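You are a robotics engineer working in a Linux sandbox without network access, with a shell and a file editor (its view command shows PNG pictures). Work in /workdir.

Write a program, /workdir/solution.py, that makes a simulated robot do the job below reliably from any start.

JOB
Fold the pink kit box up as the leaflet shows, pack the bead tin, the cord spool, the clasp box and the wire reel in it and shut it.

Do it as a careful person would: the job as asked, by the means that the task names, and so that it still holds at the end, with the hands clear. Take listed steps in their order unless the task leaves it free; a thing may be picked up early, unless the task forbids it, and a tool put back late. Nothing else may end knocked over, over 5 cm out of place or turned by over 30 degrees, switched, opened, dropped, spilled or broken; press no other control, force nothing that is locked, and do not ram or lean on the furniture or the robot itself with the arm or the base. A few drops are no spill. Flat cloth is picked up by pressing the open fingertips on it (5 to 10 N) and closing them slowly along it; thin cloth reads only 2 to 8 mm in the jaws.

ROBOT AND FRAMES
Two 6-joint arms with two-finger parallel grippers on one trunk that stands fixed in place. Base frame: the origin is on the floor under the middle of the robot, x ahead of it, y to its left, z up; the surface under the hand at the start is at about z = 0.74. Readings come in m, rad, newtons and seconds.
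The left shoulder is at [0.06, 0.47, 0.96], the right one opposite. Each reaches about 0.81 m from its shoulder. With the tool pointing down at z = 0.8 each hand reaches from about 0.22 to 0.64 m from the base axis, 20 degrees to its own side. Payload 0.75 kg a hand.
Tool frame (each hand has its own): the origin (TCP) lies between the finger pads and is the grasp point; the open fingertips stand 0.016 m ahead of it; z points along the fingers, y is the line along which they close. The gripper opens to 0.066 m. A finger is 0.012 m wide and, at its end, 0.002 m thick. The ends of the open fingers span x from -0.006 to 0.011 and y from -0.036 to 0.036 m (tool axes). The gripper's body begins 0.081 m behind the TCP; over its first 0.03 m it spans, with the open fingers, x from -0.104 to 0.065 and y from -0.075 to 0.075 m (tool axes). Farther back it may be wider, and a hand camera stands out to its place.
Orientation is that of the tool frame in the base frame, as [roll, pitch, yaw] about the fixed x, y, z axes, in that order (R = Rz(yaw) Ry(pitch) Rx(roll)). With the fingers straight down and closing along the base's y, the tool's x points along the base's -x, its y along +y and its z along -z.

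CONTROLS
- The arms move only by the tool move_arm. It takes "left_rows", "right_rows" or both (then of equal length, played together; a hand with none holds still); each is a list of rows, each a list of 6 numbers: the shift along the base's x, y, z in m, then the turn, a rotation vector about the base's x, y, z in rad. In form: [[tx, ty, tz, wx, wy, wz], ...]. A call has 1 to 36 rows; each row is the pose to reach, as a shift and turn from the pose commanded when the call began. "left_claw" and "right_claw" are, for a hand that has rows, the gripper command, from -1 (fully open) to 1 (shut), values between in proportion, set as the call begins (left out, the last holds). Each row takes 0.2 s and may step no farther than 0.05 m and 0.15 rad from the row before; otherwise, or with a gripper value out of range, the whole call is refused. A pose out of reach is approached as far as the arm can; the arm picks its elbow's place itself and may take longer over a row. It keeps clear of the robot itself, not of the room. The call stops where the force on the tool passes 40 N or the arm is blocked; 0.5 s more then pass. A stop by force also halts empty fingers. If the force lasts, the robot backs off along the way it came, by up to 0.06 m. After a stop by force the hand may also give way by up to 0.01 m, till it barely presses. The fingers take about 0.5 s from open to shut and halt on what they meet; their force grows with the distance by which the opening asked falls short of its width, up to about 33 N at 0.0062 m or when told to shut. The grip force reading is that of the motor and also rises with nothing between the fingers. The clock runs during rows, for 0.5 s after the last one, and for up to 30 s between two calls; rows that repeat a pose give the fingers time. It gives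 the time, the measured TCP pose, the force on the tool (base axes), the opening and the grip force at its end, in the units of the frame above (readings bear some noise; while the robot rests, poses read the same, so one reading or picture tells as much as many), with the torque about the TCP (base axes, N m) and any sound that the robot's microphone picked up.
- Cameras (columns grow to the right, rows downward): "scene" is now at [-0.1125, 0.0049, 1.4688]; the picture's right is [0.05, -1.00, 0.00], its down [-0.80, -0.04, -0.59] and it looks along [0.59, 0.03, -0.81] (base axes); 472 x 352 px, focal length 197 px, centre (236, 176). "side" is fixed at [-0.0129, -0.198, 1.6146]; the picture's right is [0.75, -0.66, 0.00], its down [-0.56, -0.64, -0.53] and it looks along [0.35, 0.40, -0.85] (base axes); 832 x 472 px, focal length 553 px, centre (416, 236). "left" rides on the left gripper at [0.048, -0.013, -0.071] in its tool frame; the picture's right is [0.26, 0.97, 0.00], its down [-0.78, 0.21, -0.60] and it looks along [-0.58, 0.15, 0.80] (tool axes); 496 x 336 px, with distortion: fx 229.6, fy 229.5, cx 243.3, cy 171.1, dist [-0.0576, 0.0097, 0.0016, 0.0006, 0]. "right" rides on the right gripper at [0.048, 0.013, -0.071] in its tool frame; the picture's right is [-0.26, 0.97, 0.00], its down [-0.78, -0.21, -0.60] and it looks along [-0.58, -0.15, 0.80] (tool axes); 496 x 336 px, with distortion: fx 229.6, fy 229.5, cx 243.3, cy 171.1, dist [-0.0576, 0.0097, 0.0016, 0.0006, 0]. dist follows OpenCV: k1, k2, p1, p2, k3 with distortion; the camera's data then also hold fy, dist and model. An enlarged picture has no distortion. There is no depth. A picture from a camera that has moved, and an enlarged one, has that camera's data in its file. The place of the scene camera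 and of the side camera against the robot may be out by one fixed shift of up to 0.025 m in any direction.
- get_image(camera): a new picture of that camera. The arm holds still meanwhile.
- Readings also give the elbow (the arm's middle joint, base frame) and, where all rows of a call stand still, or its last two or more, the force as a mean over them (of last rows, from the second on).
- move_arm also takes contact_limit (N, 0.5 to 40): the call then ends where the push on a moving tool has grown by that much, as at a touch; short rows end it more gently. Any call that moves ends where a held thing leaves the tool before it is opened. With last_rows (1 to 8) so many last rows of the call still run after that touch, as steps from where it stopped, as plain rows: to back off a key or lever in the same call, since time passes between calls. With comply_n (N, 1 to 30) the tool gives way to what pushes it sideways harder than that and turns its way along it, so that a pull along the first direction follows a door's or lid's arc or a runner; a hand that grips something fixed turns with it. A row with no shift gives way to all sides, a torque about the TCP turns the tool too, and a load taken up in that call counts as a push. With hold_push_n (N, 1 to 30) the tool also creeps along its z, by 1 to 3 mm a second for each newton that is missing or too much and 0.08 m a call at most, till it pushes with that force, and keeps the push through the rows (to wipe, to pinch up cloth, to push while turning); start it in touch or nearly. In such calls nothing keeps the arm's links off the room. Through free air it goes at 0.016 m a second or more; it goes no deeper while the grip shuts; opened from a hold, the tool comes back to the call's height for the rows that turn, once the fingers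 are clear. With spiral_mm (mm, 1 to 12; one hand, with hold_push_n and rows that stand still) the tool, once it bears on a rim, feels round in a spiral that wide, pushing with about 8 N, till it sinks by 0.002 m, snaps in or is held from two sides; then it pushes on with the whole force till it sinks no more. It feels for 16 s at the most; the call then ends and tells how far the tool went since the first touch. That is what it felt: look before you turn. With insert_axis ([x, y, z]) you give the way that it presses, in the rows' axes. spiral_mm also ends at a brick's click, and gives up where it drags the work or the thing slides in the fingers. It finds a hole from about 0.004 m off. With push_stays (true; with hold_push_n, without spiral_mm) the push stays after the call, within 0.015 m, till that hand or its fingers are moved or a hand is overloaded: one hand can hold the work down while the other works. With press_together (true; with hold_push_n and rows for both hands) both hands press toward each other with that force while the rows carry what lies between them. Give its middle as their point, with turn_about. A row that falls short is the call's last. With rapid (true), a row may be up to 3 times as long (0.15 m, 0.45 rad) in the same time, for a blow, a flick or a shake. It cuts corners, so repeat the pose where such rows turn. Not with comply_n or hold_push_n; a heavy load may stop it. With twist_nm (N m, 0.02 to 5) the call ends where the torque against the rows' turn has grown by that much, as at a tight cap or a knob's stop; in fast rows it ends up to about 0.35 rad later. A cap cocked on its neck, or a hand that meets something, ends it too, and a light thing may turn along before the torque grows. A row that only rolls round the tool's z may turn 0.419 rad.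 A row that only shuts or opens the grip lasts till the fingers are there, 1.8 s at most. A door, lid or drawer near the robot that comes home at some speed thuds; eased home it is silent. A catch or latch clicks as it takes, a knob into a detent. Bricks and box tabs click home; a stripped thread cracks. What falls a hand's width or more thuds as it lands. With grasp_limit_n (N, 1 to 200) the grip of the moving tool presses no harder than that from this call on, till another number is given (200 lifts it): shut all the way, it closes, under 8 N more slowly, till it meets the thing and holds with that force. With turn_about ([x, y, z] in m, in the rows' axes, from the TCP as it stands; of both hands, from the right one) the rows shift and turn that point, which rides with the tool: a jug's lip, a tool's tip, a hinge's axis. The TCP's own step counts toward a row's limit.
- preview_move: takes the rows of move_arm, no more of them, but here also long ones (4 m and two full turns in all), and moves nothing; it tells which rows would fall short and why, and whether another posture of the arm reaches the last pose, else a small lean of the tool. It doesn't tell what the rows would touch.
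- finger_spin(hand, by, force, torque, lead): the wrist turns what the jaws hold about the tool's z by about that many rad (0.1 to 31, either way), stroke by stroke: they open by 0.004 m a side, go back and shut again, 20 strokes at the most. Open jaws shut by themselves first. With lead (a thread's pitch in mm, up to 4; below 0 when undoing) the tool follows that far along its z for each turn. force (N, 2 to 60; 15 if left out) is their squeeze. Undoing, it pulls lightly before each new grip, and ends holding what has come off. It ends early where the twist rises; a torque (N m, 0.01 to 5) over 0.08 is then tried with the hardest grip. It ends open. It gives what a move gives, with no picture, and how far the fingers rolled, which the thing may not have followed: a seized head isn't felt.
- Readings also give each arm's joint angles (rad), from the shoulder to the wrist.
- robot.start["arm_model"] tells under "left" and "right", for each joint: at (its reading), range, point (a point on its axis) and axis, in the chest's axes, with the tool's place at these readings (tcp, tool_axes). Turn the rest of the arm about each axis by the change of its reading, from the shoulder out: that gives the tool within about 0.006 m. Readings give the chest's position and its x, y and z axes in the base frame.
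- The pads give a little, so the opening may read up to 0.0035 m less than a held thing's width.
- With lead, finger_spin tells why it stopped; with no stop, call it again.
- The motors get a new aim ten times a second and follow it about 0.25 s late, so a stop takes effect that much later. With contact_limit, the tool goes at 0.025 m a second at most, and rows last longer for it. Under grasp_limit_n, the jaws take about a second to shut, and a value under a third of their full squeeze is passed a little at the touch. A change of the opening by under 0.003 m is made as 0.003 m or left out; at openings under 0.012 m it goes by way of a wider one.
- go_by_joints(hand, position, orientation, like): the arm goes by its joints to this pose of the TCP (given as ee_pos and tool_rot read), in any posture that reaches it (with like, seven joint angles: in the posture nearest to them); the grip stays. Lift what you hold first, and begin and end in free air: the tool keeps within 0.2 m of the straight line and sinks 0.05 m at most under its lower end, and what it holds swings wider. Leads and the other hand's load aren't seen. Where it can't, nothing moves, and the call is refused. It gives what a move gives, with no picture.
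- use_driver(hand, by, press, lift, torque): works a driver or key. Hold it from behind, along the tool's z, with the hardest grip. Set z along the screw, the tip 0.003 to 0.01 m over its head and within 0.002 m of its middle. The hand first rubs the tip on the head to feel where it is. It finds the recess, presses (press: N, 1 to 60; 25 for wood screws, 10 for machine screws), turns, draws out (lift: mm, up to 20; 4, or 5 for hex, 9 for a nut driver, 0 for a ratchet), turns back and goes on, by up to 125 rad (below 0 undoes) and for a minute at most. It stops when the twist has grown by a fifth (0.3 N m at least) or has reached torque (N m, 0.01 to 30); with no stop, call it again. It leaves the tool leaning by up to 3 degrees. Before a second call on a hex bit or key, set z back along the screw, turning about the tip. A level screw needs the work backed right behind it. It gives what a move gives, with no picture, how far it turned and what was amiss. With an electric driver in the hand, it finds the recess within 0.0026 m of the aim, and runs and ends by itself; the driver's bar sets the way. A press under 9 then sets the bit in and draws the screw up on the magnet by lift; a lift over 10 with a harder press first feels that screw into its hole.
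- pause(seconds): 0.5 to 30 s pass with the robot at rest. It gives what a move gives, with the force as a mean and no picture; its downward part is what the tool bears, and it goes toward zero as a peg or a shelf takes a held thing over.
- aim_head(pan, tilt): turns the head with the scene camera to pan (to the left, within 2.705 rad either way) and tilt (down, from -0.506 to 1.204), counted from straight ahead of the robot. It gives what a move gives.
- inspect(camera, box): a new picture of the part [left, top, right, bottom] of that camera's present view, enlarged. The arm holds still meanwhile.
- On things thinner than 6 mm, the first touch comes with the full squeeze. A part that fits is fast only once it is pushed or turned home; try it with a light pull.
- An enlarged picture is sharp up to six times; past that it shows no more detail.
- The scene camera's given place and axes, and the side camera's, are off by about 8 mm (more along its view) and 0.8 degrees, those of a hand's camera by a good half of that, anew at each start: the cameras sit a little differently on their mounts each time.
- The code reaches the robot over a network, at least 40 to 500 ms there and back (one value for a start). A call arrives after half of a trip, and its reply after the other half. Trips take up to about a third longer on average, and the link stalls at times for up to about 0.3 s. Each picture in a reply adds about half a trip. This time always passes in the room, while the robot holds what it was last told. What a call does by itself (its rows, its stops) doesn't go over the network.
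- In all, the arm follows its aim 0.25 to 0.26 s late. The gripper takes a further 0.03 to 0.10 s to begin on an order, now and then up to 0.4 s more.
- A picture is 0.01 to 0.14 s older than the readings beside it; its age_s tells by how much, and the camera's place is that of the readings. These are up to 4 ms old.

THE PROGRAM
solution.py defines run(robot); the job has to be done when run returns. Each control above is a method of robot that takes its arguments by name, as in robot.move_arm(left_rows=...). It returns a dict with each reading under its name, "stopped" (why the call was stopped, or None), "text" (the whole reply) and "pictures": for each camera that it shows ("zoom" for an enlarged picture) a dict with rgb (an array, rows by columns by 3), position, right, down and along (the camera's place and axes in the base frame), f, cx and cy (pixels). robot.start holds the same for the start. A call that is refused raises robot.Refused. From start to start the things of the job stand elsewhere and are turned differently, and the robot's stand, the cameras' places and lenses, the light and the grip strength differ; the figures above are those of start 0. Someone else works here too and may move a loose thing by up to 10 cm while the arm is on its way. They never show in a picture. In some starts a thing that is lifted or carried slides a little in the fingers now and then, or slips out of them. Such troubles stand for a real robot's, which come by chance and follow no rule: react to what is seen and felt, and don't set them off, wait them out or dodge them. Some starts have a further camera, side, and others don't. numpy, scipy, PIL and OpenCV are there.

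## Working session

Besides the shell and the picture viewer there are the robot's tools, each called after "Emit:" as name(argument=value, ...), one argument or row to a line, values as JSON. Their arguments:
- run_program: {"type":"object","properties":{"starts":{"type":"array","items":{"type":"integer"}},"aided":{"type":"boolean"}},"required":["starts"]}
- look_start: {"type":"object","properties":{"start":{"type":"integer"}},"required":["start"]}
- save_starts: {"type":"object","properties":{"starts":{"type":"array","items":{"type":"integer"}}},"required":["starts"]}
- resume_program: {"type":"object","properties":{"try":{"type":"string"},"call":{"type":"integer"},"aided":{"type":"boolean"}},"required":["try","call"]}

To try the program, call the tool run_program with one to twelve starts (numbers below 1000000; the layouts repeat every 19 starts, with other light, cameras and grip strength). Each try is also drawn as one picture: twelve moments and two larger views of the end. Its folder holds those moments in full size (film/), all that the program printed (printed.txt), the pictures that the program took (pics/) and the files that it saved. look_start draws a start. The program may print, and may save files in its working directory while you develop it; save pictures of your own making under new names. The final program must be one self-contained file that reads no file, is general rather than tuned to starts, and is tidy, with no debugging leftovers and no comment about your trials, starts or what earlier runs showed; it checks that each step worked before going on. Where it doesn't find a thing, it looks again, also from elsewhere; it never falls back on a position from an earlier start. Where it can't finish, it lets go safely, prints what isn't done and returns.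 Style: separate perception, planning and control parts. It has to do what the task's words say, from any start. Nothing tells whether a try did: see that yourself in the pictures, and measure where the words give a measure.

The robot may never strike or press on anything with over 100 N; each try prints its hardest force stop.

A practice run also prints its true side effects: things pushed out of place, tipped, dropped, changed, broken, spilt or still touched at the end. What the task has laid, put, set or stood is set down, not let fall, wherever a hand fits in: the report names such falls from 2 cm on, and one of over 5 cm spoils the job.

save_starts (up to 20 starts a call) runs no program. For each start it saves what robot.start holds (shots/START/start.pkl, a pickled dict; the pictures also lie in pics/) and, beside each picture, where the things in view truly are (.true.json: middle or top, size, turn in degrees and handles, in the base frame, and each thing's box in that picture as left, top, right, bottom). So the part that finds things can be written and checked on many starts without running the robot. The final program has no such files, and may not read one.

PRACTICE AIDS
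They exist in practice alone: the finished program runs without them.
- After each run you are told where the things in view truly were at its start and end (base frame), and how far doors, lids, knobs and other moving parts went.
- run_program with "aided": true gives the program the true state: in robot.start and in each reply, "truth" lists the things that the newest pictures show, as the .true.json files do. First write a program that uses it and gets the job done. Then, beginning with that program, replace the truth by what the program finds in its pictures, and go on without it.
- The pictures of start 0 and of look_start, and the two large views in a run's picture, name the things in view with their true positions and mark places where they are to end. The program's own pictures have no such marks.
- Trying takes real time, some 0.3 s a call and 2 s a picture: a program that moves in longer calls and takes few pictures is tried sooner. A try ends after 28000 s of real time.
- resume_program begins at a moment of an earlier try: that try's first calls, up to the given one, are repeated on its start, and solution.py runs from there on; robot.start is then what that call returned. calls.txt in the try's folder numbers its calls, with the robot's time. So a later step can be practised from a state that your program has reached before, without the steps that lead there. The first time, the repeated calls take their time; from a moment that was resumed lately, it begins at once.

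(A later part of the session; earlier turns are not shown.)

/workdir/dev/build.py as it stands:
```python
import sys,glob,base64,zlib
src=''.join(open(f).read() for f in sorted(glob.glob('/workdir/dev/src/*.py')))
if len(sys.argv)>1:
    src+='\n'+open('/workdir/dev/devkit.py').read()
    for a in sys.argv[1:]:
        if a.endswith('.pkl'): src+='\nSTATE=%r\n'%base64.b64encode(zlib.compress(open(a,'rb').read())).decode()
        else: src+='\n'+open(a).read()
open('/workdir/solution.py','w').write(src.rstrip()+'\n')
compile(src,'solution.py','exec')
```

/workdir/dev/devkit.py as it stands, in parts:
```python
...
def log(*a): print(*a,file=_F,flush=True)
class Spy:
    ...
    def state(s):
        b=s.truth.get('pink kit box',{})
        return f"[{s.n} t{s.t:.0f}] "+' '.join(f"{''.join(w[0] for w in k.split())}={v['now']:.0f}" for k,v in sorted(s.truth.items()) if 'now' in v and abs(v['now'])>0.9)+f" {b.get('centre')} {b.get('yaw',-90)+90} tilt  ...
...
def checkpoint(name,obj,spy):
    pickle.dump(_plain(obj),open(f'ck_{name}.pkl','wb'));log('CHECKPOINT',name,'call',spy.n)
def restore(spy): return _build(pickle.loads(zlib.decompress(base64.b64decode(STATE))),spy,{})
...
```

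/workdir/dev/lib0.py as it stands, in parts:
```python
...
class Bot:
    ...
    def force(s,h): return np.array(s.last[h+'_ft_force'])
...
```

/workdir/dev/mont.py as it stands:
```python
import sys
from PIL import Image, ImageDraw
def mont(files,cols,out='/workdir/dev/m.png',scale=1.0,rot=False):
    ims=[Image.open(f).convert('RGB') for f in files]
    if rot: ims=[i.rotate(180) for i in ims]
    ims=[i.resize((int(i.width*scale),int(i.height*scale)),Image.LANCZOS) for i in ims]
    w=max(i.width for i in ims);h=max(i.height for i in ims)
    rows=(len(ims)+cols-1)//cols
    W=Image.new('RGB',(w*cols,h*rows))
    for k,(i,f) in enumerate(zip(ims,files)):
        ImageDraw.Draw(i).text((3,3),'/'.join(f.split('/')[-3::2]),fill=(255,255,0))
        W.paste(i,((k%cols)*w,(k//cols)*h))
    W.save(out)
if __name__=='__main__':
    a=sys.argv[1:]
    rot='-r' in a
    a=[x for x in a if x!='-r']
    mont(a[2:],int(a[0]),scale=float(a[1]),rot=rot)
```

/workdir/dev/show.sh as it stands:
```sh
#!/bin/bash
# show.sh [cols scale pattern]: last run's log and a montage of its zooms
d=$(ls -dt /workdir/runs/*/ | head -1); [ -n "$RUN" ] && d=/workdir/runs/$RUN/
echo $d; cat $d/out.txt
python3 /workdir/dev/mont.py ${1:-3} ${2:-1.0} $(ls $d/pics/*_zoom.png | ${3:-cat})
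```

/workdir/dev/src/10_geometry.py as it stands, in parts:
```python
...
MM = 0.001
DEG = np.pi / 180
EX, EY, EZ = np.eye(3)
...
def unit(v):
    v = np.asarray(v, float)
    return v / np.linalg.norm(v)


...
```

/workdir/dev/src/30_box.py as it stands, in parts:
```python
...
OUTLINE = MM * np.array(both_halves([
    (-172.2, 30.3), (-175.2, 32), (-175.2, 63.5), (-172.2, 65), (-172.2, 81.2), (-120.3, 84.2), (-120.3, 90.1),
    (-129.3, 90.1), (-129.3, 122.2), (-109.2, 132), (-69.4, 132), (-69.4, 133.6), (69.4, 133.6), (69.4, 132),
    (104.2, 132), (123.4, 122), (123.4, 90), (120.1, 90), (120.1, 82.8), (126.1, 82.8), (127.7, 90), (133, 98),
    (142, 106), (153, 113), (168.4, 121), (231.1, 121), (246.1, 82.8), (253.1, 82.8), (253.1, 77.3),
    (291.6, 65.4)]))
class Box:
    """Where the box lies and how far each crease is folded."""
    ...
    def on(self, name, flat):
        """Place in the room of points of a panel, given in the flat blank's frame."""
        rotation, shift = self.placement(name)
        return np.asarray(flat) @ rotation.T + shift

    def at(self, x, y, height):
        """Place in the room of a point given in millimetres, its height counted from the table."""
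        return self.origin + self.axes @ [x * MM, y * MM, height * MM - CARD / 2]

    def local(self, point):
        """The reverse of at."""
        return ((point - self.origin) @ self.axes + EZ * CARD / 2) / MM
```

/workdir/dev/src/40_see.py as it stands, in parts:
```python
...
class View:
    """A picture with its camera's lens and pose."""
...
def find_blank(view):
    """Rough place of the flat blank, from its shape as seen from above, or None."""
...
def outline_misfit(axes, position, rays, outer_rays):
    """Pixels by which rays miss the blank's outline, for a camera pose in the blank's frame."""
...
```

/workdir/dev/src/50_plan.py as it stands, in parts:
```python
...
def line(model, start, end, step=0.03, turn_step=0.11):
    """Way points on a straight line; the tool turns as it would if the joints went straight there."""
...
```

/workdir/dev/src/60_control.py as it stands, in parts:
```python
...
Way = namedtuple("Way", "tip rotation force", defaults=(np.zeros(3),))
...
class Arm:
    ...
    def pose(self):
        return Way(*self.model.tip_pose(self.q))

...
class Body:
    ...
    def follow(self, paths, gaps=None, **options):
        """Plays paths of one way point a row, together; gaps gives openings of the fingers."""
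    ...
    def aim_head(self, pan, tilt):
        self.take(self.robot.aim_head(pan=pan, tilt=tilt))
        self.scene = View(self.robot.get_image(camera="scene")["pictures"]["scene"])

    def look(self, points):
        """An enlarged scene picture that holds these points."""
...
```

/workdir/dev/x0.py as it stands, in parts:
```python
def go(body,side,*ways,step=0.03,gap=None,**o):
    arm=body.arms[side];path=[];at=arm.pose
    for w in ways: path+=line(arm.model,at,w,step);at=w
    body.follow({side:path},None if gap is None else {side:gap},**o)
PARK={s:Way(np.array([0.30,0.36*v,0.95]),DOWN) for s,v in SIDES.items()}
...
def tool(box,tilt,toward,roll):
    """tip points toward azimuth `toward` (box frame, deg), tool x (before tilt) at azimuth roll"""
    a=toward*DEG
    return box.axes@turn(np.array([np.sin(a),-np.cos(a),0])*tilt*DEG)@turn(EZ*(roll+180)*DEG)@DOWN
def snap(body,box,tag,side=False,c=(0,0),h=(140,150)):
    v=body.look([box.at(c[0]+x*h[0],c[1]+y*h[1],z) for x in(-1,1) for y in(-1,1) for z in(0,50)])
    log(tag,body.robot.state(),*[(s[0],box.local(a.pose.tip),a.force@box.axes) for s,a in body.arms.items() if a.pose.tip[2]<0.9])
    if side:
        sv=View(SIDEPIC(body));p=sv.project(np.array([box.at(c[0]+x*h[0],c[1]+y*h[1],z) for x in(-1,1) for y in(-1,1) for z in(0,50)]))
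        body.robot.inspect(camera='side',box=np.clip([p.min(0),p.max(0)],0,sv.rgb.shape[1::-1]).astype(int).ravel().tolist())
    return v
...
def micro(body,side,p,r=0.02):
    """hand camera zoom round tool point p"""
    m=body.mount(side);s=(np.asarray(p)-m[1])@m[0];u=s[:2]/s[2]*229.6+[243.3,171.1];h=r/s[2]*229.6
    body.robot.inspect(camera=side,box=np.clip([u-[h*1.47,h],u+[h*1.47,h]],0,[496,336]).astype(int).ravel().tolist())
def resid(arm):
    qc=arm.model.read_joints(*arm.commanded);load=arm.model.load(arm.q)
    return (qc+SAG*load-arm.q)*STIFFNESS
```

View /workdir/dev/m.png

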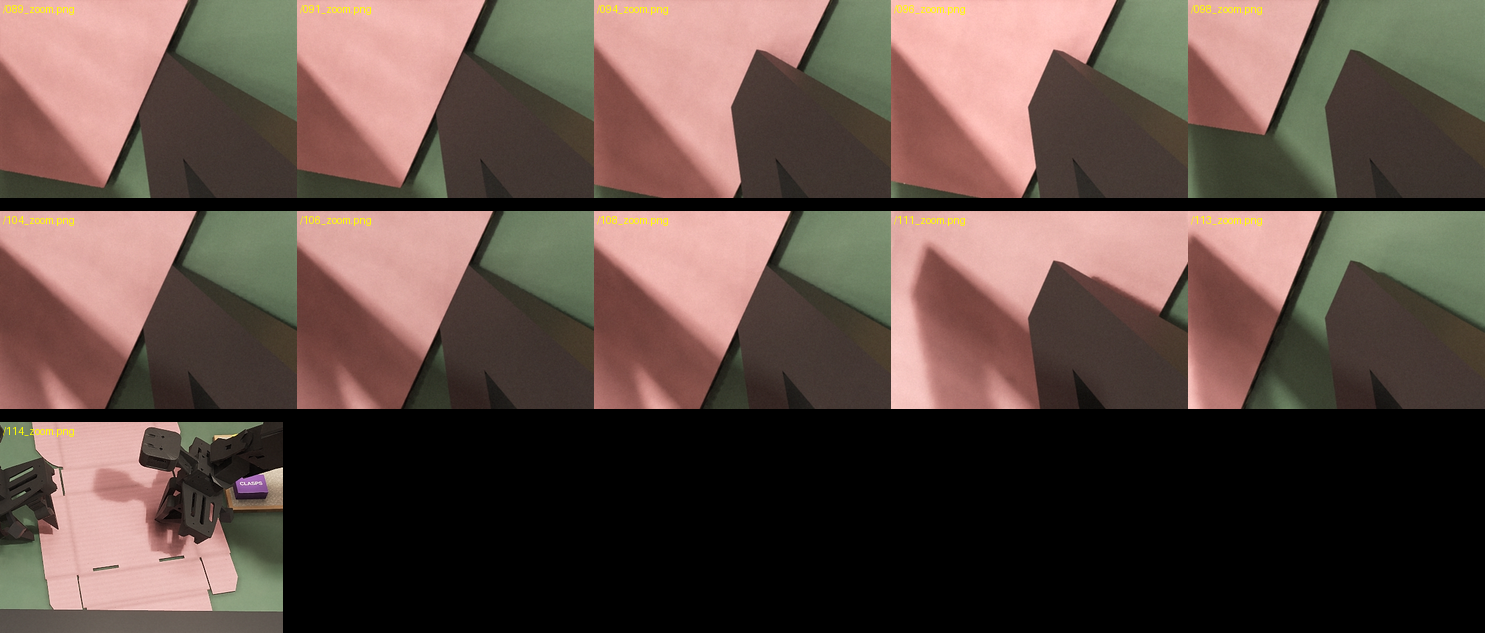

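```bash
cd /workdir; cat > dev/x.py <<'E'
def main(robot):
    body,box=restore(robot)
    L=body.arms['left'];H=body.arms['right']
    p=H.pose;body.follow({'right':[p._replace(force=-10*EZ),p]})
    Rh=tool(box,10,90,180)
    go(body,'right',Way(p.tip+0.02*EZ,p.rotation),Way(box.at(-30,-129,20),Rh),step=0.015)
    go(body,'right',Way(box.at(-30,-129,3),Rh),step=0.003)
    body.follow({'right':[H.pose._replace(force=-f*EZ) for f in(8,16,22)]});log(box.local(H.pose.tip),H.force)
    snap(body,box,'held')
    for tilt,F,X,Y in((12,6,-30,133.6),(30,6,-30,133.6)):
        R=tool(box,tilt,-90,180)
        off=R@[0,0.020,0]
        def w(y,z,f=(0,0)): return Way(box.at(X,Y+y,z)-off,R,box.axes@np.array([0,*f]))
        def where(): return box.local(L.pose.tip+off),L.force@box.axes,resid(L)
        def see(tag): micro(body,'left',[0.003,0.02,0.0165],0.014);log(tag,*where(),robot.state(),robot.truth.get('left side',{}).get('centre'));return robot.truth['left side']['centre'][2]
        go(body,'left',w(4,20),step=0.015);go(body,'left',w(4,4),step=0.005)
        go(body,'left',w(4,1.,(0,-1)),step=0.001);log(tilt,F,*where(),L.q)
        z0=where()[0][2]
        body.follow({'left':[w(2.5,z0,(-1,-2)),w(1.5,z0,(-F/3,-1.5)),w(1,z0,(-F*2/3,-1)),w(0,z0,(-F,-1))]});see('push')
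        y0=where()[0][1]-Y
        for dz in(2,4,7,10,14,20,28):
            a=np.arcsin(dz/265)
            body.follow({'left':[w(y0-265*(1-np.cos(a)),z0+dz-k,(-F*np.cos(a),-F*np.sin(a))) for k in(1,0)]})
            if see(dz)<0.744 and dz>5: break
        else: break
        body.follow({'left':[w(0,z0+dz,(-F/2,0)),w(0,z0+dz),w(8,z0+dz)]});see('rel')
    snap(body,box,'end')
    checkpoint('up',(body,box),robot)
E
python3 dev/build.py dev/x0.py dev/x.py runs/014_start4/ck_ready.pkl
```

```text
(no output)
```

Emit:
resume_program(
  try="014_start4",
  call=62,
  aided=true,
)

```text
start 4: the program ran to its end; ended at 189 s after 25 calls; force stops 0; side effects: kit box right side is still touched; kit box left side is still touched; picture: runs/019_start4/film.png
truly, at the start (base frame, m): pink kit box middle [0.353, -0.049, 0.741], turned -80.0 degrees; bead tin middle [0.499, -0.306, 0.759], turned -88.0 degrees; pink kit box inside top [0.354, -0.048, 0.743], turned -80.0 degrees; cord spool middle [0.495, -0.226, 0.759], turned -88.0 degrees; clasp box middle [0.415, -0.229, 0.759], turned -88.0 degrees; wire reel middle [0.419, -0.309, 0.758], turned -88.0 degrees; goods board middle [0.457, -0.268, 0.745], turned -88.0 degrees; pink kit box left front ear middle [0.237, 0.043, 0.741], turned to -0.0 degrees (shut 90.0, open 0.0); pink kit box left side middle [0.333, 0.06, 0.741], turned to 0.0 degrees (shut 90.0, open 0.0); pink kit box front wall middle [0.259, -0.065, 0.741], turned to -0.0 degrees (shut 90.0, open 0.0); pink kit box wall top middle [0.232, -0.07, 0.741], turned to -0.0 degrees (shut 90.0, open 0.0); pink kit box inner wall middle [0.206, -0.075, 0.741], turned to -0.0 degrees (shut 90.0, open 0.0); pink kit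 box left back ear middle [0.426, 0.076, 0.741], turned to 0.0 degrees (shut 90.0, open 0.0); pink kit box back wall middle [0.446, -0.032, 0.741], turned to -0.0 degrees (shut 90.0, open 0.0); pink kit box right front ear middle [0.276, -0.174, 0.741], turned to -0.0 degrees (shut 90.0, open 0.0); pink kit box right side middle [0.372, -0.157, 0.741], turned to 0.0 degrees (shut 90.0, open 0.0)
truly, at the end (base frame, m): pink kit box middle [0.354, -0.047, 0.754], turned -80.0 degrees; bead tin middle [0.499, -0.306, 0.759], turned -88.0 degrees; pink kit box inside top [0.356, -0.046, 0.755], turned -80.0 degrees; cord spool middle [0.495, -0.226, 0.759], turned -88.0 degrees; clasp box middle [0.415, -0.229, 0.759], turned -88.0 degrees; wire reel middle [0.419, -0.309, 0.758], turned -88.0 degrees; pink kit box left side middle [0.335, 0.061, 0.767], turned to 0.7 degrees (shut 90.0, open 0.0); pink kit box right side middle [0.373, -0.154, 0.743], turned to 3.8 degrees (shut 90.0, open 0.0); pink kit box left front ear middle [0.239, 0.044, 0.767], turned to 0.0 degrees (shut 90.0, open 0.0); pink kit box right front ear middle [0.277, -0.171, 0.743], turned to 0.2 degrees (shut 90.0, open 0.0); pink kit box left back ear middle [0.428, 0.077, 0.767], turned to 0.0 degrees (shut 90.0, open 0.0); pink kit box right back ear middle [0.467, -0.138, 0.743], turned to 0.0 degrees (shut 90.0, open 0.0); pink kit box front wall middle [0.26, -0.063, 0.754], turned to 0.0 degrees (shut 90.0, open 0.0); goods board middle [0.457, -0.268, 0.745], turned -88.0 degrees; pink kit box wall top middle [0.234, -0.068, 0.754], turned to -0.0 degrees (shut 90.0, open 0.0); pink kit box inner wall middle [0.208, -0.073, 0.754], turned to -0.0 degrees (shut 90.0, open 0.0)
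truly, parts that move: pink kit box left front ear turns from 90 (shut) to 0 (open) degrees: -0 at the start, -0 to -0 on the way, 0 at the end; pink kit box left side turns from 90 (shut) to 0 (open) degrees: 0 at the start, 0 to 0.7 on the way, 0.7 at the end; pink kit box front wall turns from 90 (shut) to 0 (open) degrees: -0 at the start, -0 to -0 on the way, 0 at the end; pink kit box wall top turns from 90 (shut) to 0 (open) degrees: -0 at the start, -0 to -0 on the way, -0 at the end; pink kit box inner wall turns from 90 (shut) to 0 (open) degrees: -0 at the start, -0 to -0 on the way, -0 at the end; pink kit box left back ear turns from 90 (shut) to 0 (open) degrees: 0 at the start, 0 to 0 on the way, 0 at the end; pink kit box back wall turns from 90 (shut) to 0 (open) degrees: -0 at the start, -0 to -0 on the way, -0 at the end; pink kit box right front ear turns from 90 (shut) to 0 (open) degrees: -0 at the start, -0 to 0.2 on the way, 0.2 at the end
```

```bash
cd /workdir; dev/show.sh 5 0.6
```

```text
/workdir/runs/019_start4/
[ -30.3 -129.3    4. ] [ 2.4  0.  17.7]
held [67 t165]  [0.354, -0.045, 0.742] 10.0 tilt 0 ('l', array([ -0.9, 125.7,  31.7]), array([-1.9, -0.1,  0.7])) ('r', array([ -30.3, -129.3,    4. ]), array([ 2.4, -0.4, 17.7]))
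12 6 [-29.7 135.6   2. ] [-1.5  2.1  3.2] [ 0.5  5.2 -0.4  0.1  0.  -0. ] [-1.   0.6  1.7 -0.2  0.6 -1. ]
push [-29.6 133.9   2.3] [0.5 7.  2.3] [-1.5  4.7 -5.7 -0.3 -0.7 -0. ] [72 t174]  [0.354, -0.045, 0.742] 10.0 tilt 0 [0.335, 0.063, 0.742]
2 [-29.8 134.    2.7] [ 0.3  4.9 -2.9] [-1.5 -7.6 -3.8 -0.6 -1.2  0. ] [74 t176]  [0.354, -0.046, 0.742] 10.0 tilt 0 [0.335, 0.063, 0.742]
4 [-30.5 133.7   5. ] [ 4.  -0.9 -3.3] [-1.3 -6.6  0.3 -0.5 -0.3  0. ] [76 t178]  [0.354, -0.046, 0.743] 10.0 tilt 1 [0.334, 0.063, 0.744]
7 [-31.1 134.    7.9] [ 1.1  2.7 -3.8] [-1.  -6.7 -1.6 -0.3 -0.7 -0. ] [78 t180] rs=1 [0.354, -0.046, 0.744] 10.0 tilt 1 [0.334, 0.063, 0.747]
10 [-30.8 133.5  11.4] [ 1.6  0.6 -4.1] [-0.8 -6.1 -3.9  0.1 -0.4 -0.2] [80 t182] rs=2 [0.354, -0.046, 0.745] 10.0 tilt 2 [0.335, 0.062, 0.749]
14 [-30.8 133.3  16.3] [-0.2  3.3 -4. ] [-0.6 -5.6 -5.  -0.4 -1.1 -0. ] [82 t184] rs=3 [0.354, -0.046, 0.747] 10.0 tilt 3 [0.335, 0.062, 0.754]
20 [-30.3 132.8  22.4] [ 0.7  2.8 -3.8] [-0.5 -5.3 -5.3 -0.4 -0.7 -0. ] [84 t186] rs=3 [0.354, -0.046, 0.75] 10.0 tilt 5 [0.335, 0.062, 0.759]
28 [-30.2 132.   30.6] [ 0.1  2.3 -4.5] [-0.5 -4.4 -6.6 -0.3 -0.   0. ] [86 t188] rs=4 [0.354, -0.047, 0.754] 10.0 tilt 7 [0.335, 0.061, 0.766]
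end [87 t188] rs=4 [0.354, -0.047, 0.754] 10.0 tilt 7 ('l', array([-30.2, 112.4,  34.8]), array([ 0.1,  2.3, -4.5])) ('r', array([ -30.5, -129.9,    4.2]), array([ 1.2, -2.5, 19.1]))
CHECKPOINT up call 87
```

View /workdir/dev/m.png

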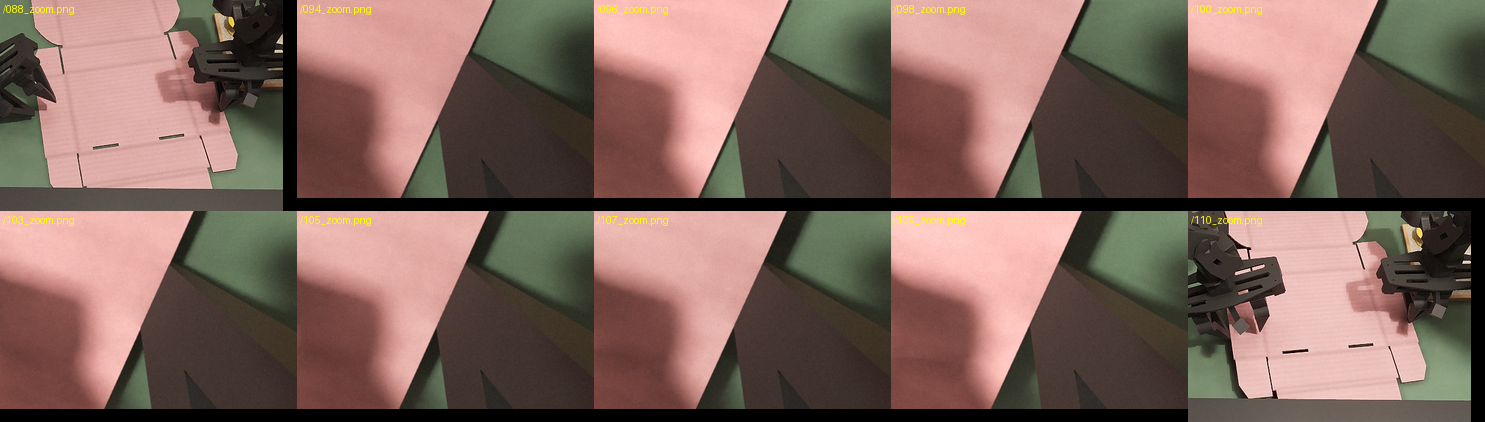

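```bash
cd /workdir; cat > dev/x.py <<'E'
def main(robot):
    body,box=restore(robot)
    L=body.arms['left'];H=body.arms['right']
    def w(t,y,z,f=0):
        R=tool(box,t,-90,180)
        return Way(box.at(-30,y,z)-R@[0,0.020,0],R,box.axes@np.array([0,-f,-0.12*f]))
    def where(): return box.local(L.pose.tip+L.pose.rotation@[0,0.02,0]),L.force@box.axes,resid(L),L.q
    def see(tag): micro(body,'left',[0.003,0.02,0.0165],0.014);log(tag,*where(),robot.state(),robot.truth.get('left side',{}).get('centre'));return robot.truth['left side']['centre'][2]
    for t in(24,36,48,60,68):
        body.follow({'left':[w(t-k,132,30.5,7) for k in(9,6,3,0)]})
        if see(t)<0.75: return
    for f in(10,14):
        body.follow({'left':[w(68,132,30.5,f)]});see(f)
    snap(body,box,'end',True)
    checkpoint('up',(body,box),robot)
E
python3 dev/build.py dev/x0.py dev/x.py runs/019_start4/ck_up.pkl
```

```text
(no output)
```

Emit:
resume_program(
  try="019_start4",
  call=87,
  aided=true,
)

```text
start 4: the program ran to its end; ended at 192 s after 2 calls; force stops 0; side effects: kit box right side is still touched; picture: runs/020_start4/film.png
truly, at the start (base frame, m): pink kit box middle [0.353, -0.049, 0.741], turned -80.0 degrees; bead tin middle [0.499, -0.306, 0.759], turned -88.0 degrees; pink kit box inside top [0.354, -0.048, 0.743], turned -80.0 degrees; cord spool middle [0.495, -0.226, 0.759], turned -88.0 degrees; clasp box middle [0.415, -0.229, 0.759], turned -88.0 degrees; wire reel middle [0.419, -0.309, 0.758], turned -88.0 degrees; goods board middle [0.457, -0.268, 0.745], turned -88.0 degrees; pink kit box left front ear middle [0.237, 0.043, 0.741], turned to -0.0 degrees (shut 90.0, open 0.0); pink kit box left side middle [0.333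, 0.06, 0.741], turned to 0.0 degrees (shut 90.0, open 0.0); pink kit box front wall middle [0.259, -0.065, 0.741], turned to -0.0 degrees (shut 90.0, open 0.0); pink kit box wall top middle [0.232, -0.07, 0.741], turned to -0.0 degrees (shut 90.0, open 0.0); pink kit box inner wall middle [0.206, -0.075, 0.741], turned to -0.0 degrees (shut 90.0, open 0.0); pink kit box left back ear middle [0.426, 0.076, 0.741], turned to 0.0 degrees (shut 90.0, open 0.0); pink kit box back wall middle [0.446, -0.032, 0.741], turned to -0.0 degrees (shut 90.0, open 0.0); pink kit box right front ear middle [0.276, -0.174, 0.741], turned to -0.0 degrees (shut 90.0, open 0.0); pink kit box right side middle [0.372, -0.157, 0.741], turned to 0.0 degrees (shut 90.0, open 0.0)
truly, at the end (base frame, m): pink kit box middle [0.354, -0.046, 0.742], turned -80.0 degrees; bead tin middle [0.499, -0.306, 0.759], turned -88.0 degrees; pink kit box inside top [0.356, -0.046, 0.743], turned -80.0 degrees; cord spool middle [0.495, -0.226, 0.759], turned -88.0 degrees; clasp box middle [0.415, -0.229, 0.759], turned -88.0 degrees; wire reel middle [0.419, -0.309, 0.758], turned -88.0 degrees; pink kit box right side middle [0.373, -0.154, 0.741], turned to -0.1 degrees (shut 90.0, open 0.0); pink kit box left side middle [0.335, 0.063, 0.742], turned to 0.7 degrees (shut 90.0, open 0.0); pink kit box right front ear middle [0.277, -0.171, 0.742], turned to 0.2 degrees (shut 90.0, open 0.0); pink kit box left front ear middle [0.239, 0.045, 0.742], turned to 0.0 degrees (shut 90.0, open 0.0); pink kit box right back ear middle [0.466, -0.138, 0.742], turned to 0.0 degrees (shut 90.0, open 0.0); pink kit box left back ear middle [0.428, 0.079, 0.742], turned to -0.1 degrees (shut 90.0, open 0.0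); goods board middle [0.457, -0.268, 0.745], turned -88.0 degrees; pink kit box front wall middle [0.26, -0.063, 0.742], turned to 0.0 degrees (shut 90.0, open 0.0); pink kit box wall top middle [0.234, -0.067, 0.742], turned to -0.0 degrees (shut 90.0, open 0.0); pink kit box inner wall middle [0.208, -0.072, 0.742], turned to -0.0 degrees (shut 90.0, open 0.0)
truly, parts that move: pink kit box left front ear turns from 90 (shut) to 0 (open) degrees: -0 at the start, -0 to -0 on the way, 0 at the end; pink kit box left side turns from 90 (shut) to 0 (open) degrees: 0 at the start, 0 to 0.7 on the way, 0.7 at the end; pink kit box front wall turns from 90 (shut) to 0 (open) degrees: -0 at the start, -0 to -0 on the way, 0 at the end; pink kit box wall top turns from 90 (shut) to 0 (open) degrees: -0 at the start, -0 to -0 on the way, -0 at the end; pink kit box inner wall turns from 90 (shut) to 0 (open) degrees: -0 at the start, -0 to -0 on the way, -0 at the end; pink kit box left back ear turns from 90 (shut) to 0 (open) degrees: 0 at the start, -0.1 to 0 on the way, -0.1 at the end; pink kit box back wall turns from 90 (shut) to 0 (open) degrees: -0 at the start, -0 to -0 on the way, -0 at the end; pink kit box right front ear turns from 90 (shut) to 0 (open) degrees: -0 at the start, -0 to 0.2 on the way, 0.2 at the end
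```

```bash
cd /workdir; dev/show.sh 5 0.5
```

```text
/workdir/runs/020_start4/
24 [-34.9 125.7  33.1] [ 2.2 -5.3 -2.7] [ 0.3 -4.9  3.3  0.2 -0.6 -0.1] [-0.9  0.5  1.9 -0.6  0.4 -0.7] [89 t191]  [0.354, -0.046, 0.742] 10.0 tilt 0 [0.335, 0.063, 0.742]
```

```bash
cd /workdir
cat >> dev/x0.py <<'E'
def locate_flat(body,box):
    flat=np.pad(OUTLINE,((0,0),(0,1)))
    views=[body.look(box.on('floor',flat[k]*1.15)) for k in(flat[:,0]<0.13,flat[:,0]>0.06)]
    rim=[np.vstack(r) for r in zip(*map(card_rim,views))]
    x=np.array([box.x,box.y,box.yaw,0])
    def mis(x):
        b=Box(*x[:3]);return np.r_[outline_misfit(b.axes.T@body.scene.axes,(body.scene.position-b.origin)@b.axes,*rim)-x[3],[x[3]]*9]
    for s in(20,6,2,0.6): x=least_squares(mis,x,loss='cauchy',f_scale=s,x_scale=[.01,.01,.05,1],max_nfev=25).x
    log('located',x[0]/MM,x[1]/MM,x[2]/DEG,body.robot.state())
    return Box(*x[:3])
def press(body,side,p,R,f,gap=0):
    arm=body.arms[side]
    go(body,side,Way(p+0.025*EZ,R),gap=gap,step=0.02);go(body,side,Way(p,R),step=0.004)
    body.follow({side:[arm.pose._replace(force=-f*k*EZ) for k in(.4,.7,1)]});log('press',(arm.pose.tip-p)/MM,arm.force)
def unpress(body,side,h=0.04):
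    arm=body.arms[side];p=arm.pose
    body.follow({side:[p._replace(force=-5*EZ),p]+line(arm.model,p,p._replace(tip=p.tip+h*EZ),0.012)})
E
cat > dev/x.py <<'E'
def main(robot):
    body,box=restore(robot)
    L=body.arms['left'];H=body.arms['right']
    go(body,'left',Way(L.pose.tip+0.05*EZ,L.pose.rotation),PARK['left'])
    unpress(body,'right')
    press(body,'right',box.at(30,0,2),tool(box,0,0,-90),8,gap=0.066)
    new=Box(0.41,0.07,0);z=box.local(H.pose.tip)[2]
    a=Way(box.at(30,0,z),tool(box,0,0,-90),-8*EZ);b=Way(new.at(30,0,z),tool(new,0,0,-90),-8*EZ)
    path=line(H.model,a,b,0.008)
    for k in range(0,len(path),6):
        body.follow({'right':path[k:k+6]});log((H.pose.tip-path[k:k+6][-1].tip)/MM,H.force,resid(H))
    unpress(body,'right');go(body,'right',PARK['right'])
    body.aim_head(0,0.95) if 0 else None
    v=View(robot.get_image(camera='scene')['pictures']['scene']);v.axes,v.position=body.scene.axes,body.scene.position
    box=locate_flat(body,find_blank(v))
    checkpoint('moved',(body,box),robot)
E
python3 dev/build.py dev/x0.py dev/x.py runs/014_start4/ck_ready.pkl
```

```text
(no output)
```

Emit:
resume_program(
  try="014_start4",
  call=62,
  aided=true,
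)

```text
start 4: the program ran to its end; ended at 173 s after 7 calls; force stops 0; side effects: none; picture: runs/021_start4/film.png
truly, at the start (base frame, m): pink kit box middle [0.353, -0.049, 0.741], turned -80.0 degrees; bead tin middle [0.499, -0.306, 0.759], turned -88.0 degrees; pink kit box inside top [0.354, -0.048, 0.743], turned -80.0 degrees; cord spool middle [0.495, -0.226, 0.759], turned -88.0 degrees; clasp box middle [0.415, -0.229, 0.759], turned -88.0 degrees; wire reel middle [0.419, -0.309, 0.758], turned -88.0 degrees; goods board middle [0.457, -0.268, 0.745], turned -88.0 degrees; pink kit box left front ear middle [0.237, 0.043, 0.741], turned to -0.0 degrees (shut 90.0, open 0.0); pink kit box left side middle [0.333, 0.06, 0.741], turned to 0.0 degrees (shut 90.0, open 0.0); pink kit box front wall middle [0.259, -0.065, 0.741], turned to -0.0 degrees (shut 90.0, open 0.0); pink kit box wall top middle [0.232, -0.07, 0.741], turned to -0.0 degrees (shut 90.0, open 0.0); pink kit box inner wall middle [0.206, -0.075, 0.741], turned to -0.0 degrees (shut 90.0, open 0.0); pink kit box left back ear middle [0.426, 0.076, 0.741], turned to 0.0 degrees (shut 90.0, open 0.0); pink kit box back wall middle [0.446, -0.032, 0.741], turned to -0.0 degrees (shut 90.0, open 0.0); pink kit box right front ear middle [0.276, -0.174, 0.741], turned to -0.0 degrees (shut 90.0, open 0.0); pink kit box right side middle [0.372, -0.157, 0.741], turned to 0.0 degrees (shut 90.0, open 0.0)
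truly, at the end (base frame, m): pink kit box middle [0.378, 0.003, 0.742], turned -82.0 degrees; bead tin middle [0.499, -0.306, 0.759], turned -88.0 degrees; pink kit box inside top [0.379, 0.003, 0.743], turned -82.0 degrees; cord spool middle [0.495, -0.226, 0.759], turned -88.0 degrees; clasp box middle [0.415, -0.229, 0.759], turned -88.0 degrees; wire reel middle [0.419, -0.309, 0.758], turned -88.0 degrees; pink kit box back wall middle [0.472, 0.016, 0.741], turned to -0.0 degrees (shut 90.0, open 0.0); pink kit box left side middle [0.363, 0.112, 0.742], turned to 0.0 degrees (shut 90.0, open 0.0); pink kit box left back ear middle [0.456, 0.124, 0.742], turned to 0.0 degrees (shut 90.0, open 0.0); pink kit box front wall middle [0.283, -0.011, 0.742], turned to 0.0 degrees (shut 90.0, open 0.0); pink kit box right side middle [0.393, -0.107, 0.742], turned to 0.0 degrees (shut 90.0, open 0.0); pink kit box right back ear middle [0.487, -0.093, 0.742], turned to 0.0 degrees (shut 90.0, open 0.0); pink kit box lid middle [0.561, 0.028, 0.742], turned to 0.0 degrees (shut 90.0, open 0.0); pink kit box wall top middle [0.257, -0.014, 0.742], turned to -0.0 degrees (shut 90.0, open 0.0); pink kit box left front ear middle [0.266, 0.098, 0.742], turned to 0.0 degrees (shut 90.0, open 0.0); pink kit box left lid wing middle [0.55, 0.127, 0.742], turned to 0.0 degrees (shut 90.0, open 0.0)
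truly, parts that move: pink kit box left front ear turns from 90 (shut) to 0 (open) degrees: -0 at the start, -0 to -0 on the way, 0 at the end; pink kit box left side turns from 90 (shut) to 0 (open) degrees: 0 at the start, 0 to 0 on the way, 0 at the end; pink kit box front wall turns from 90 (shut) to 0 (open) degrees: -0 at the start, -0 to -0 on the way, 0 at the end; pink kit box wall top turns from 90 (shut) to 0 (open) degrees: -0 at the start, -0 to -0 on the way, -0 at the end; pink kit box inner wall turns from 90 (shut) to 0 (open) degrees: -0 at the start, -0 to -0 on the way, -0 at the end; pink kit box left back ear turns from 90 (shut) to 0 (open) degrees: 0 at the start, 0 to 0 on the way, 0 at the end; pink kit box back wall turns from 90 (shut) to 0 (open) degrees: -0 at the start, -0 to -0 on the way, -0 at the end; pink kit box right front ear turns from 90 (shut) to 0 (open) degrees: -0 at the start, -0 to -0 on the way, 0 at the end
EXC
```

```bash
cd /workdir; dev/show.sh 5 0.5
```

```text
/workdir/runs/021_start4/
press [-0.6  0.9  2.5] [-1.2 -3.1  9.1]
[ 1.2 -3.9 -0.4] [-5.5 -9.5  8.4] [ 0.7 12.3 -4.8  0.2  0.2  0.1]
   >> 69 right hand out of reach, approached as far as the arm can: row 4 (row 4: joint 2 at its end (1 is at the shoulder); short by 0.006 m and 0.0 rad)
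Traceback (most recent call last):
  File "solution.py", line 599, in run
    try: main(Spy(robot))
         ~~~~^^^^^^^^^^^^
  File "solution.py", line 674, in main
    body.follow({'right':path[k:k+6]});log((H.pose.tip-path[k:k+6][-1].tip)/MM,H.force,resid(H))
    ~~~~~~~~~~~^^^^^^^^^^^^^^^^^^^^^^^
  File "solution.py", line 529, in follow
    raise Failed(f"a move was cut short: {reply['stopped'] or 'out of reach'}")
<run_path>.Failed: a move was cut short: out of reach
ls: cannot access '/workdir/runs/021_start4//pics/*_zoom.png': No such file or directory
Traceback (most recent call last):
  File "/workdir/dev/mont.py", line 18, in <module>
    mont(a[2:],int(a[0]),scale=float(a[1]),rot=rot)
    ~~~~^^^^^^^^^^^^^^^^^^^^^^^^^^^^^^^^^^^^^^^^^^^
  File "/workdir/dev/mont.py", line 7, in mont
    w=max(i.width for i in ims);h=max(i.height for i in ims)
ValueError: max() iterable argument is empty
```

```bash
cd /workdir; cat > dev/x.py <<'E'
def main(robot):
    body,box=restore(robot)
    L=body.arms['left'];H=body.arms['right']
    go(body,'left',Way(L.pose.tip+0.05*EZ,L.pose.rotation),PARK['left'])
    unpress(body,'right')
    press(body,'right',box.at(30,0,2),tool(box,15,50,-130),4,gap=0.066)
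    new=Box(0.395,0.02,0);z=box.local(H.pose.tip)[2]
    a=Way(box.at(30,0,z),tool(box,15,50,-130),-4*EZ);b=Way(new.at(30,0,z),tool(new,15,50,-130),-4*EZ)
    d=unit(b.tip-a.tip)*2.4
    path=[w._replace(force=w.force+d) for w in line(H.model,a,b,0.008)]
    for k in range(0,len(path),4):
        body.follow({'right':path[k:k+4]});log((H.pose.tip-path[k:k+4][-1].tip)/MM,H.force,resid(H))
    unpress(body,'right');go(body,'right',PARK['right'])
    v=View(robot.get_image(camera='scene')['pictures']['scene']);v.axes,v.position=body.scene.axes,body.scene.position
    box=locate_flat(body,find_blank(v))
    checkpoint('moved',(body,box),robot)
    R=tool(box,0,0,180)
    g=0.046
    go(body,'left',Way(box.at(-127,88.3+23,25),R),gap=g);go(body,'left',Way(box.at(-127,88.3+23,6),R),step=0.004)
    def see(tag): micro(body,'left',[0.003,0.0,0.0165],0.028);log(tag,box.local(L.pose.tip),L.force,L.gap,robot.state())
    see('above')
    go(body,'left',Way(box.at(-127,88.3+23,0),R,-3*EZ),step=0.002);see('down')
    w=L.pose._replace(force=-3*EZ)
    body.follow({'left':[w]*5},{'left':0},grasp_limit_n=10);see('shut')
    go(body,'left',Way(w.tip+0.03*EZ,R),step=0.004);see('up')
    snap(body,box,'end',True)
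    checkpoint('up',(body,box),robot)
    log({k:v['centre'] for k,v in robot.truth.items()})
E
python3 dev/build.py dev/x0.py dev/x.py runs/014_start4/ck_ready.pkl
```

```text
(no output)
```

Emit:
resume_program(
  try="014_start4",
  call=62,
  aided=true,
)

```text
start 4: the program ran to its end; ended at 199 s after 25 calls; force stops 0; side effects: kit box left front ear is still touched; picture: runs/022_start4/film.png
truly, at the start (base frame, m): pink kit box middle [0.353, -0.049, 0.741], turned -80.0 degrees; bead tin middle [0.499, -0.306, 0.759], turned -88.0 degrees; pink kit box inside top [0.354, -0.048, 0.743], turned -80.0 degrees; cord spool middle [0.495, -0.226, 0.759], turned -88.0 degrees; clasp box middle [0.415, -0.229, 0.759], turned -88.0 degrees; wire reel middle [0.419, -0.309, 0.758], turned -88.0 degrees; goods board middle [0.457, -0.268, 0.745], turned -88.0 degrees; pink kit box left front ear middle [0.237, 0.043, 0.741], turned to -0.0 degrees (shut 90.0, open 0.0); pink kit box left side middle [0.333, 0.06, 0.741], turned to 0.0 degrees (shut 90.0, open 0.0); pink kit box front wall middle [0.259, -0.065, 0.741], turned to -0.0 degrees (shut 90.0, open 0.0); pink kit box wall top middle [0.232, -0.07, 0.741], turned to -0.0 degrees (shut 90.0, open 0.0); pink kit box inner wall middle [0.206, -0.075, 0.741], turned to -0.0 degrees (shut 90.0, open 0.0); pink kit box left back ear middle [0.426, 0.076, 0.741], turned to 0.0 degrees (shut 90.0, open 0.0); pink kit box back wall middle [0.446, -0.032, 0.741], turned to -0.0 degrees (shut 90.0, open 0.0); pink kit box right front ear middle [0.276, -0.174, 0.741], turned to -0.0 degrees (shut 90.0, open 0.0); pink kit box right side middle [0.372, -0.157, 0.741], turned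 to 0.0 degrees (shut 90.0, open 0.0)
truly, at the end (base frame, m): pink kit box middle [0.376, -0.007, 0.76], turned -86.0 degrees; bead tin middle [0.499, -0.306, 0.759], turned -88.0 degrees; pink kit box inside top [0.378, -0.007, 0.762], turned -86.0 degrees; cord spool middle [0.495, -0.226, 0.759], turned -88.0 degrees; clasp box middle [0.415, -0.229, 0.759], turned -88.0 degrees; wire reel middle [0.419, -0.309, 0.758], turned -88.0 degrees; pink kit box left front ear middle [0.271, 0.096, 0.77], turned to 2.0 degrees (shut 90.0, open 0.0); pink kit box wall top middle [0.254, -0.016, 0.77], turned to -0.1 degrees (shut 90.0, open 0.0); pink kit box inner wall middle [0.228, -0.018, 0.772], turned to 0.1 degrees (shut 90.0, open 0.0); pink kit box front wall middle [0.281, -0.014, 0.768], turned to 0.0 degrees (shut 90.0, open 0.0); pink kit box left side middle [0.368, 0.103, 0.761], turned to -0.1 degrees (shut 90.0, open 0.0); pink kit box right front ear middle [0.287, -0.124, 0.768], turned to 0.0 degrees (shut 90.0, open 0.0); pink kit box left back ear middle [0.462, 0.11, 0.753], turned to 0.0 degrees (shut 90.0, open 0.0); pink kit box back wall middle [0.47, 0.0, 0.753], turned to 0.6 degrees (shut 90.0, open 0.0); pink kit box right side middle [0.384, -0.117, 0.76], turned to 0.0 degrees (shut 90.0, open 0.0); goods board middle [0.457, -0.268, 0.745], turned -88.0 degrees
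truly, parts that move: pink kit box left front ear turns from 90 (shut) to 0 (open) degrees: -0 at the start, -0 to 2 on the way, 2 at the end; pink kit box left side turns from 90 (shut) to 0 (open) degrees: 0 at the start, -0.1 to 0 on the way, -0.1 at the end; pink kit box front wall turns from 90 (shut) to 0 (open) degrees: -0 at the start, -0 to -0 on the way, 0 at the end; pink kit box wall top turns from 90 (shut) to 0 (open) degrees: -0 at the start, -0.1 to -0 on the way, -0.1 at the end; pink kit box inner wall turns from 90 (shut) to 0 (open) degrees: -0 at the start, -0 to 0.1 on the way, 0.1 at the end; pink kit box left back ear turns from 90 (shut) to 0 (open) degrees: 0 at the start, 0 to 0 on the way, 0 at the end; pink kit box back wall turns from 90 (shut) to 0 (open) degrees: -0 at the start, -0 to 0.6 on the way, 0.6 at the end; pink kit box right front ear turns from 90 (shut) to 0 (open) degrees: -0 at the start, -0 to -0 on the way, 0 at the end
EXC
```

```bash
cd /workdir; dev/show.sh 3 0.7 "tail -6"
```

```text
/workdir/runs/022_start4/
press [1.2 3.4 4. ] [-2.2 -2.2  4.8]
[ 0.1  0.  -0.1] [-3.8 -6.2  4. ] [ 0.6  7.1 -2.5 -0.2 -0.1  0.1]
[-0.8 -1.1 -0.1] [-4.7 -7.5  3.7] [ 0.6 10.3 -8.5 -0.3  1.4  0.1]
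[-0.4 -0.3 -0.2] [-6.4 -8.5  4.5] [ 0.6  8.1 -3.2 -0.4 -0.1  0.1]
located 381.5173590815552 -8.207846909320716 5.702852389388962 [75 t179]  [0.378, -0.001, 0.742] 7.0 tilt 0
CHECKPOINT moved call 75
above [-127.1  109.7    7.2] [-1.9  2.6  2.3] 0.046 [78 t188]  [0.378, -0.001, 0.742] 7.0 tilt 0
down [-126.9  108.3    4.1] [-0.5 -1.1 13.2] 0.0455 [80 t190]  [0.378, -0.001, 0.742] 7.0 tilt 0
shut [-126.7  109.5    2.6] [-0.4 -2.5  4.2] 0.0331 [82 t193]  [0.377, -0.004, 0.742] 5.0 tilt 0
up [-126.1  109.    33.2] [ 0.1  0.  -4.3] 0.0329 [84 t196] lfe=2 [0.375, -0.006, 0.76] 4.0 tilt 4
end [85 t196] lfe=2 [0.376, -0.006, 0.76] 4.0 tilt 4 ('l', array([-126.1,  109. ,   33.2]), array([ 0.1, -0. , -4.3]))
CHECKPOINT up call 87
Traceback (most recent call last):
  File "solution.py", line 599, in run
    try: main(Spy(robot))
         ~~~~^^^^^^^^^^^^
  File "solution.py", line 691, in main
    log({k:v['centre'] for k,v in robot.truth.items()})
           ~^^^^^^^^^^
KeyError: 'centre'
```

View /workdir/dev/m.png

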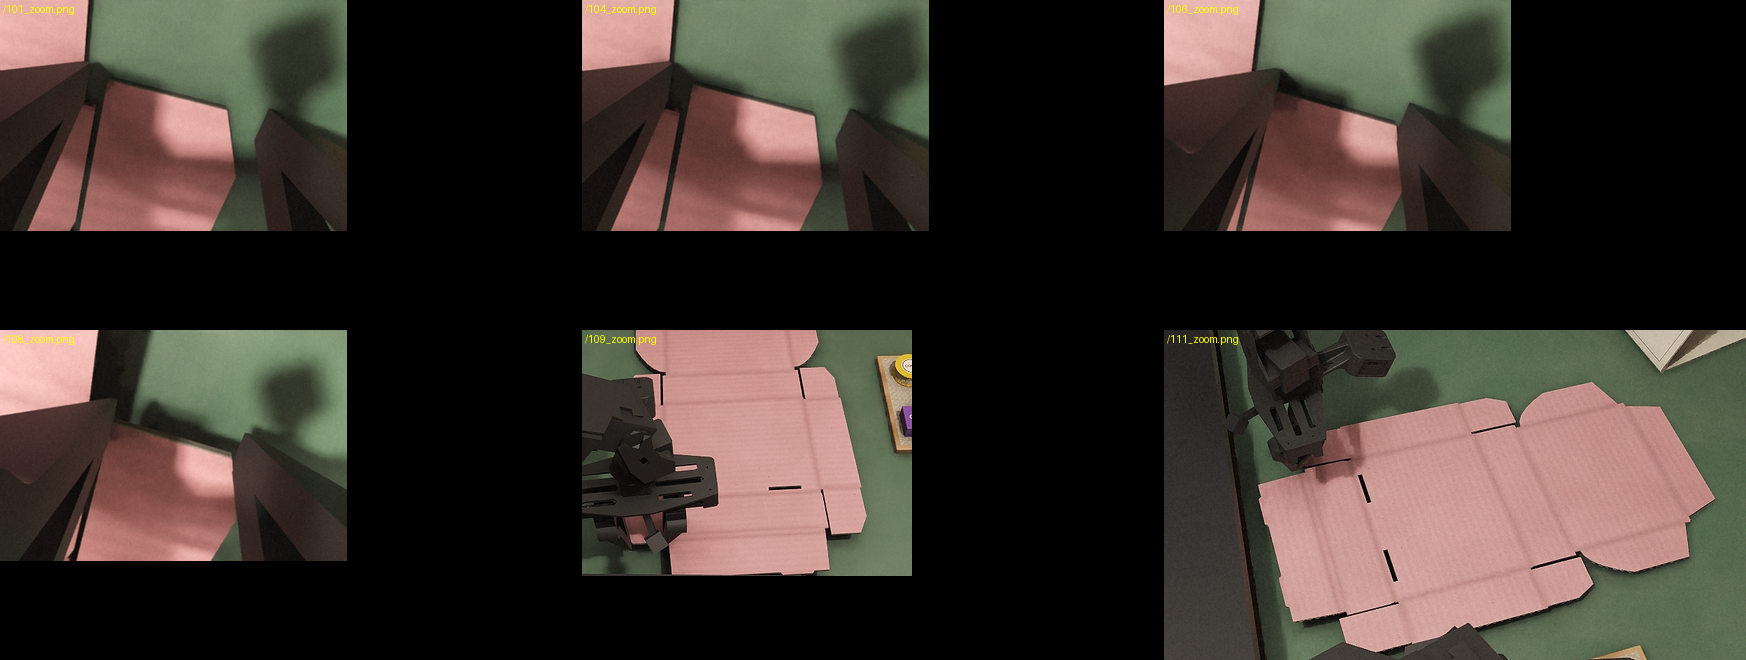

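```bash
cd /workdir
cat > dev/x.py <<'E'
def main(robot):
    body,box=restore(robot)
    L=body.arms['left'];H=body.arms['right']
    box=Box(box.x-0.0025,box.y-0.0055,box.yaw-3*DEG)
    R=tool(box,45,90,180);off=R@[0,-0.02,0]
    def w(y,z): return Way(box.at(-10,y,z)-off,R)
    def arc(a,r=38): a*=DEG;return w(-86.5-r*np.cos(a)-1.5*np.sin(a),3+r*np.sin(a)-1.5*np.cos(a))
    go(body,'right',w(-150,40),gap=0.04);go(body,'right',w(-145,7),w(-122,7),step=0.008)
    p=L.pose;go(body,'left',Way(p.tip-0.022*EZ,p.rotation),step=0.006)
    body.follow({'left':[L.pose]*3},{'left':0.04},grasp_limit_n=200);go(body,'left',Way(p.tip+0.02*EZ,p.rotation))
    snap(body,box,'under')
    press(body,'left',box.at(0,10,4),tool(box,25,-90,180),16)
    snap(body,box,'held',True)
    checkpoint('held',(body,box),robot)
    a0=8
    for a in(30,60,90,110,130):
        body.follow({'right':[arc(k) for k in np.linspace(a0,a,int((a-a0)/8)+2)[1:]]});snap(body,box,a);log('    ',box.local(H.pose.tip+off),resid(H))
        a0=max(8,a-50)
        body.follow({'right':[arc(k) for k in np.linspace(a,a0,6)[1:]]});snap(body,box,'rel')
    robot.pause(seconds=20);snap(body,box,'later',True)
    checkpoint('folded',(body,box),robot)
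E
python3 dev/build.py dev/x0.py dev/x.py runs/022_start4/ck_up.pkl
```

```text
(no output)
```

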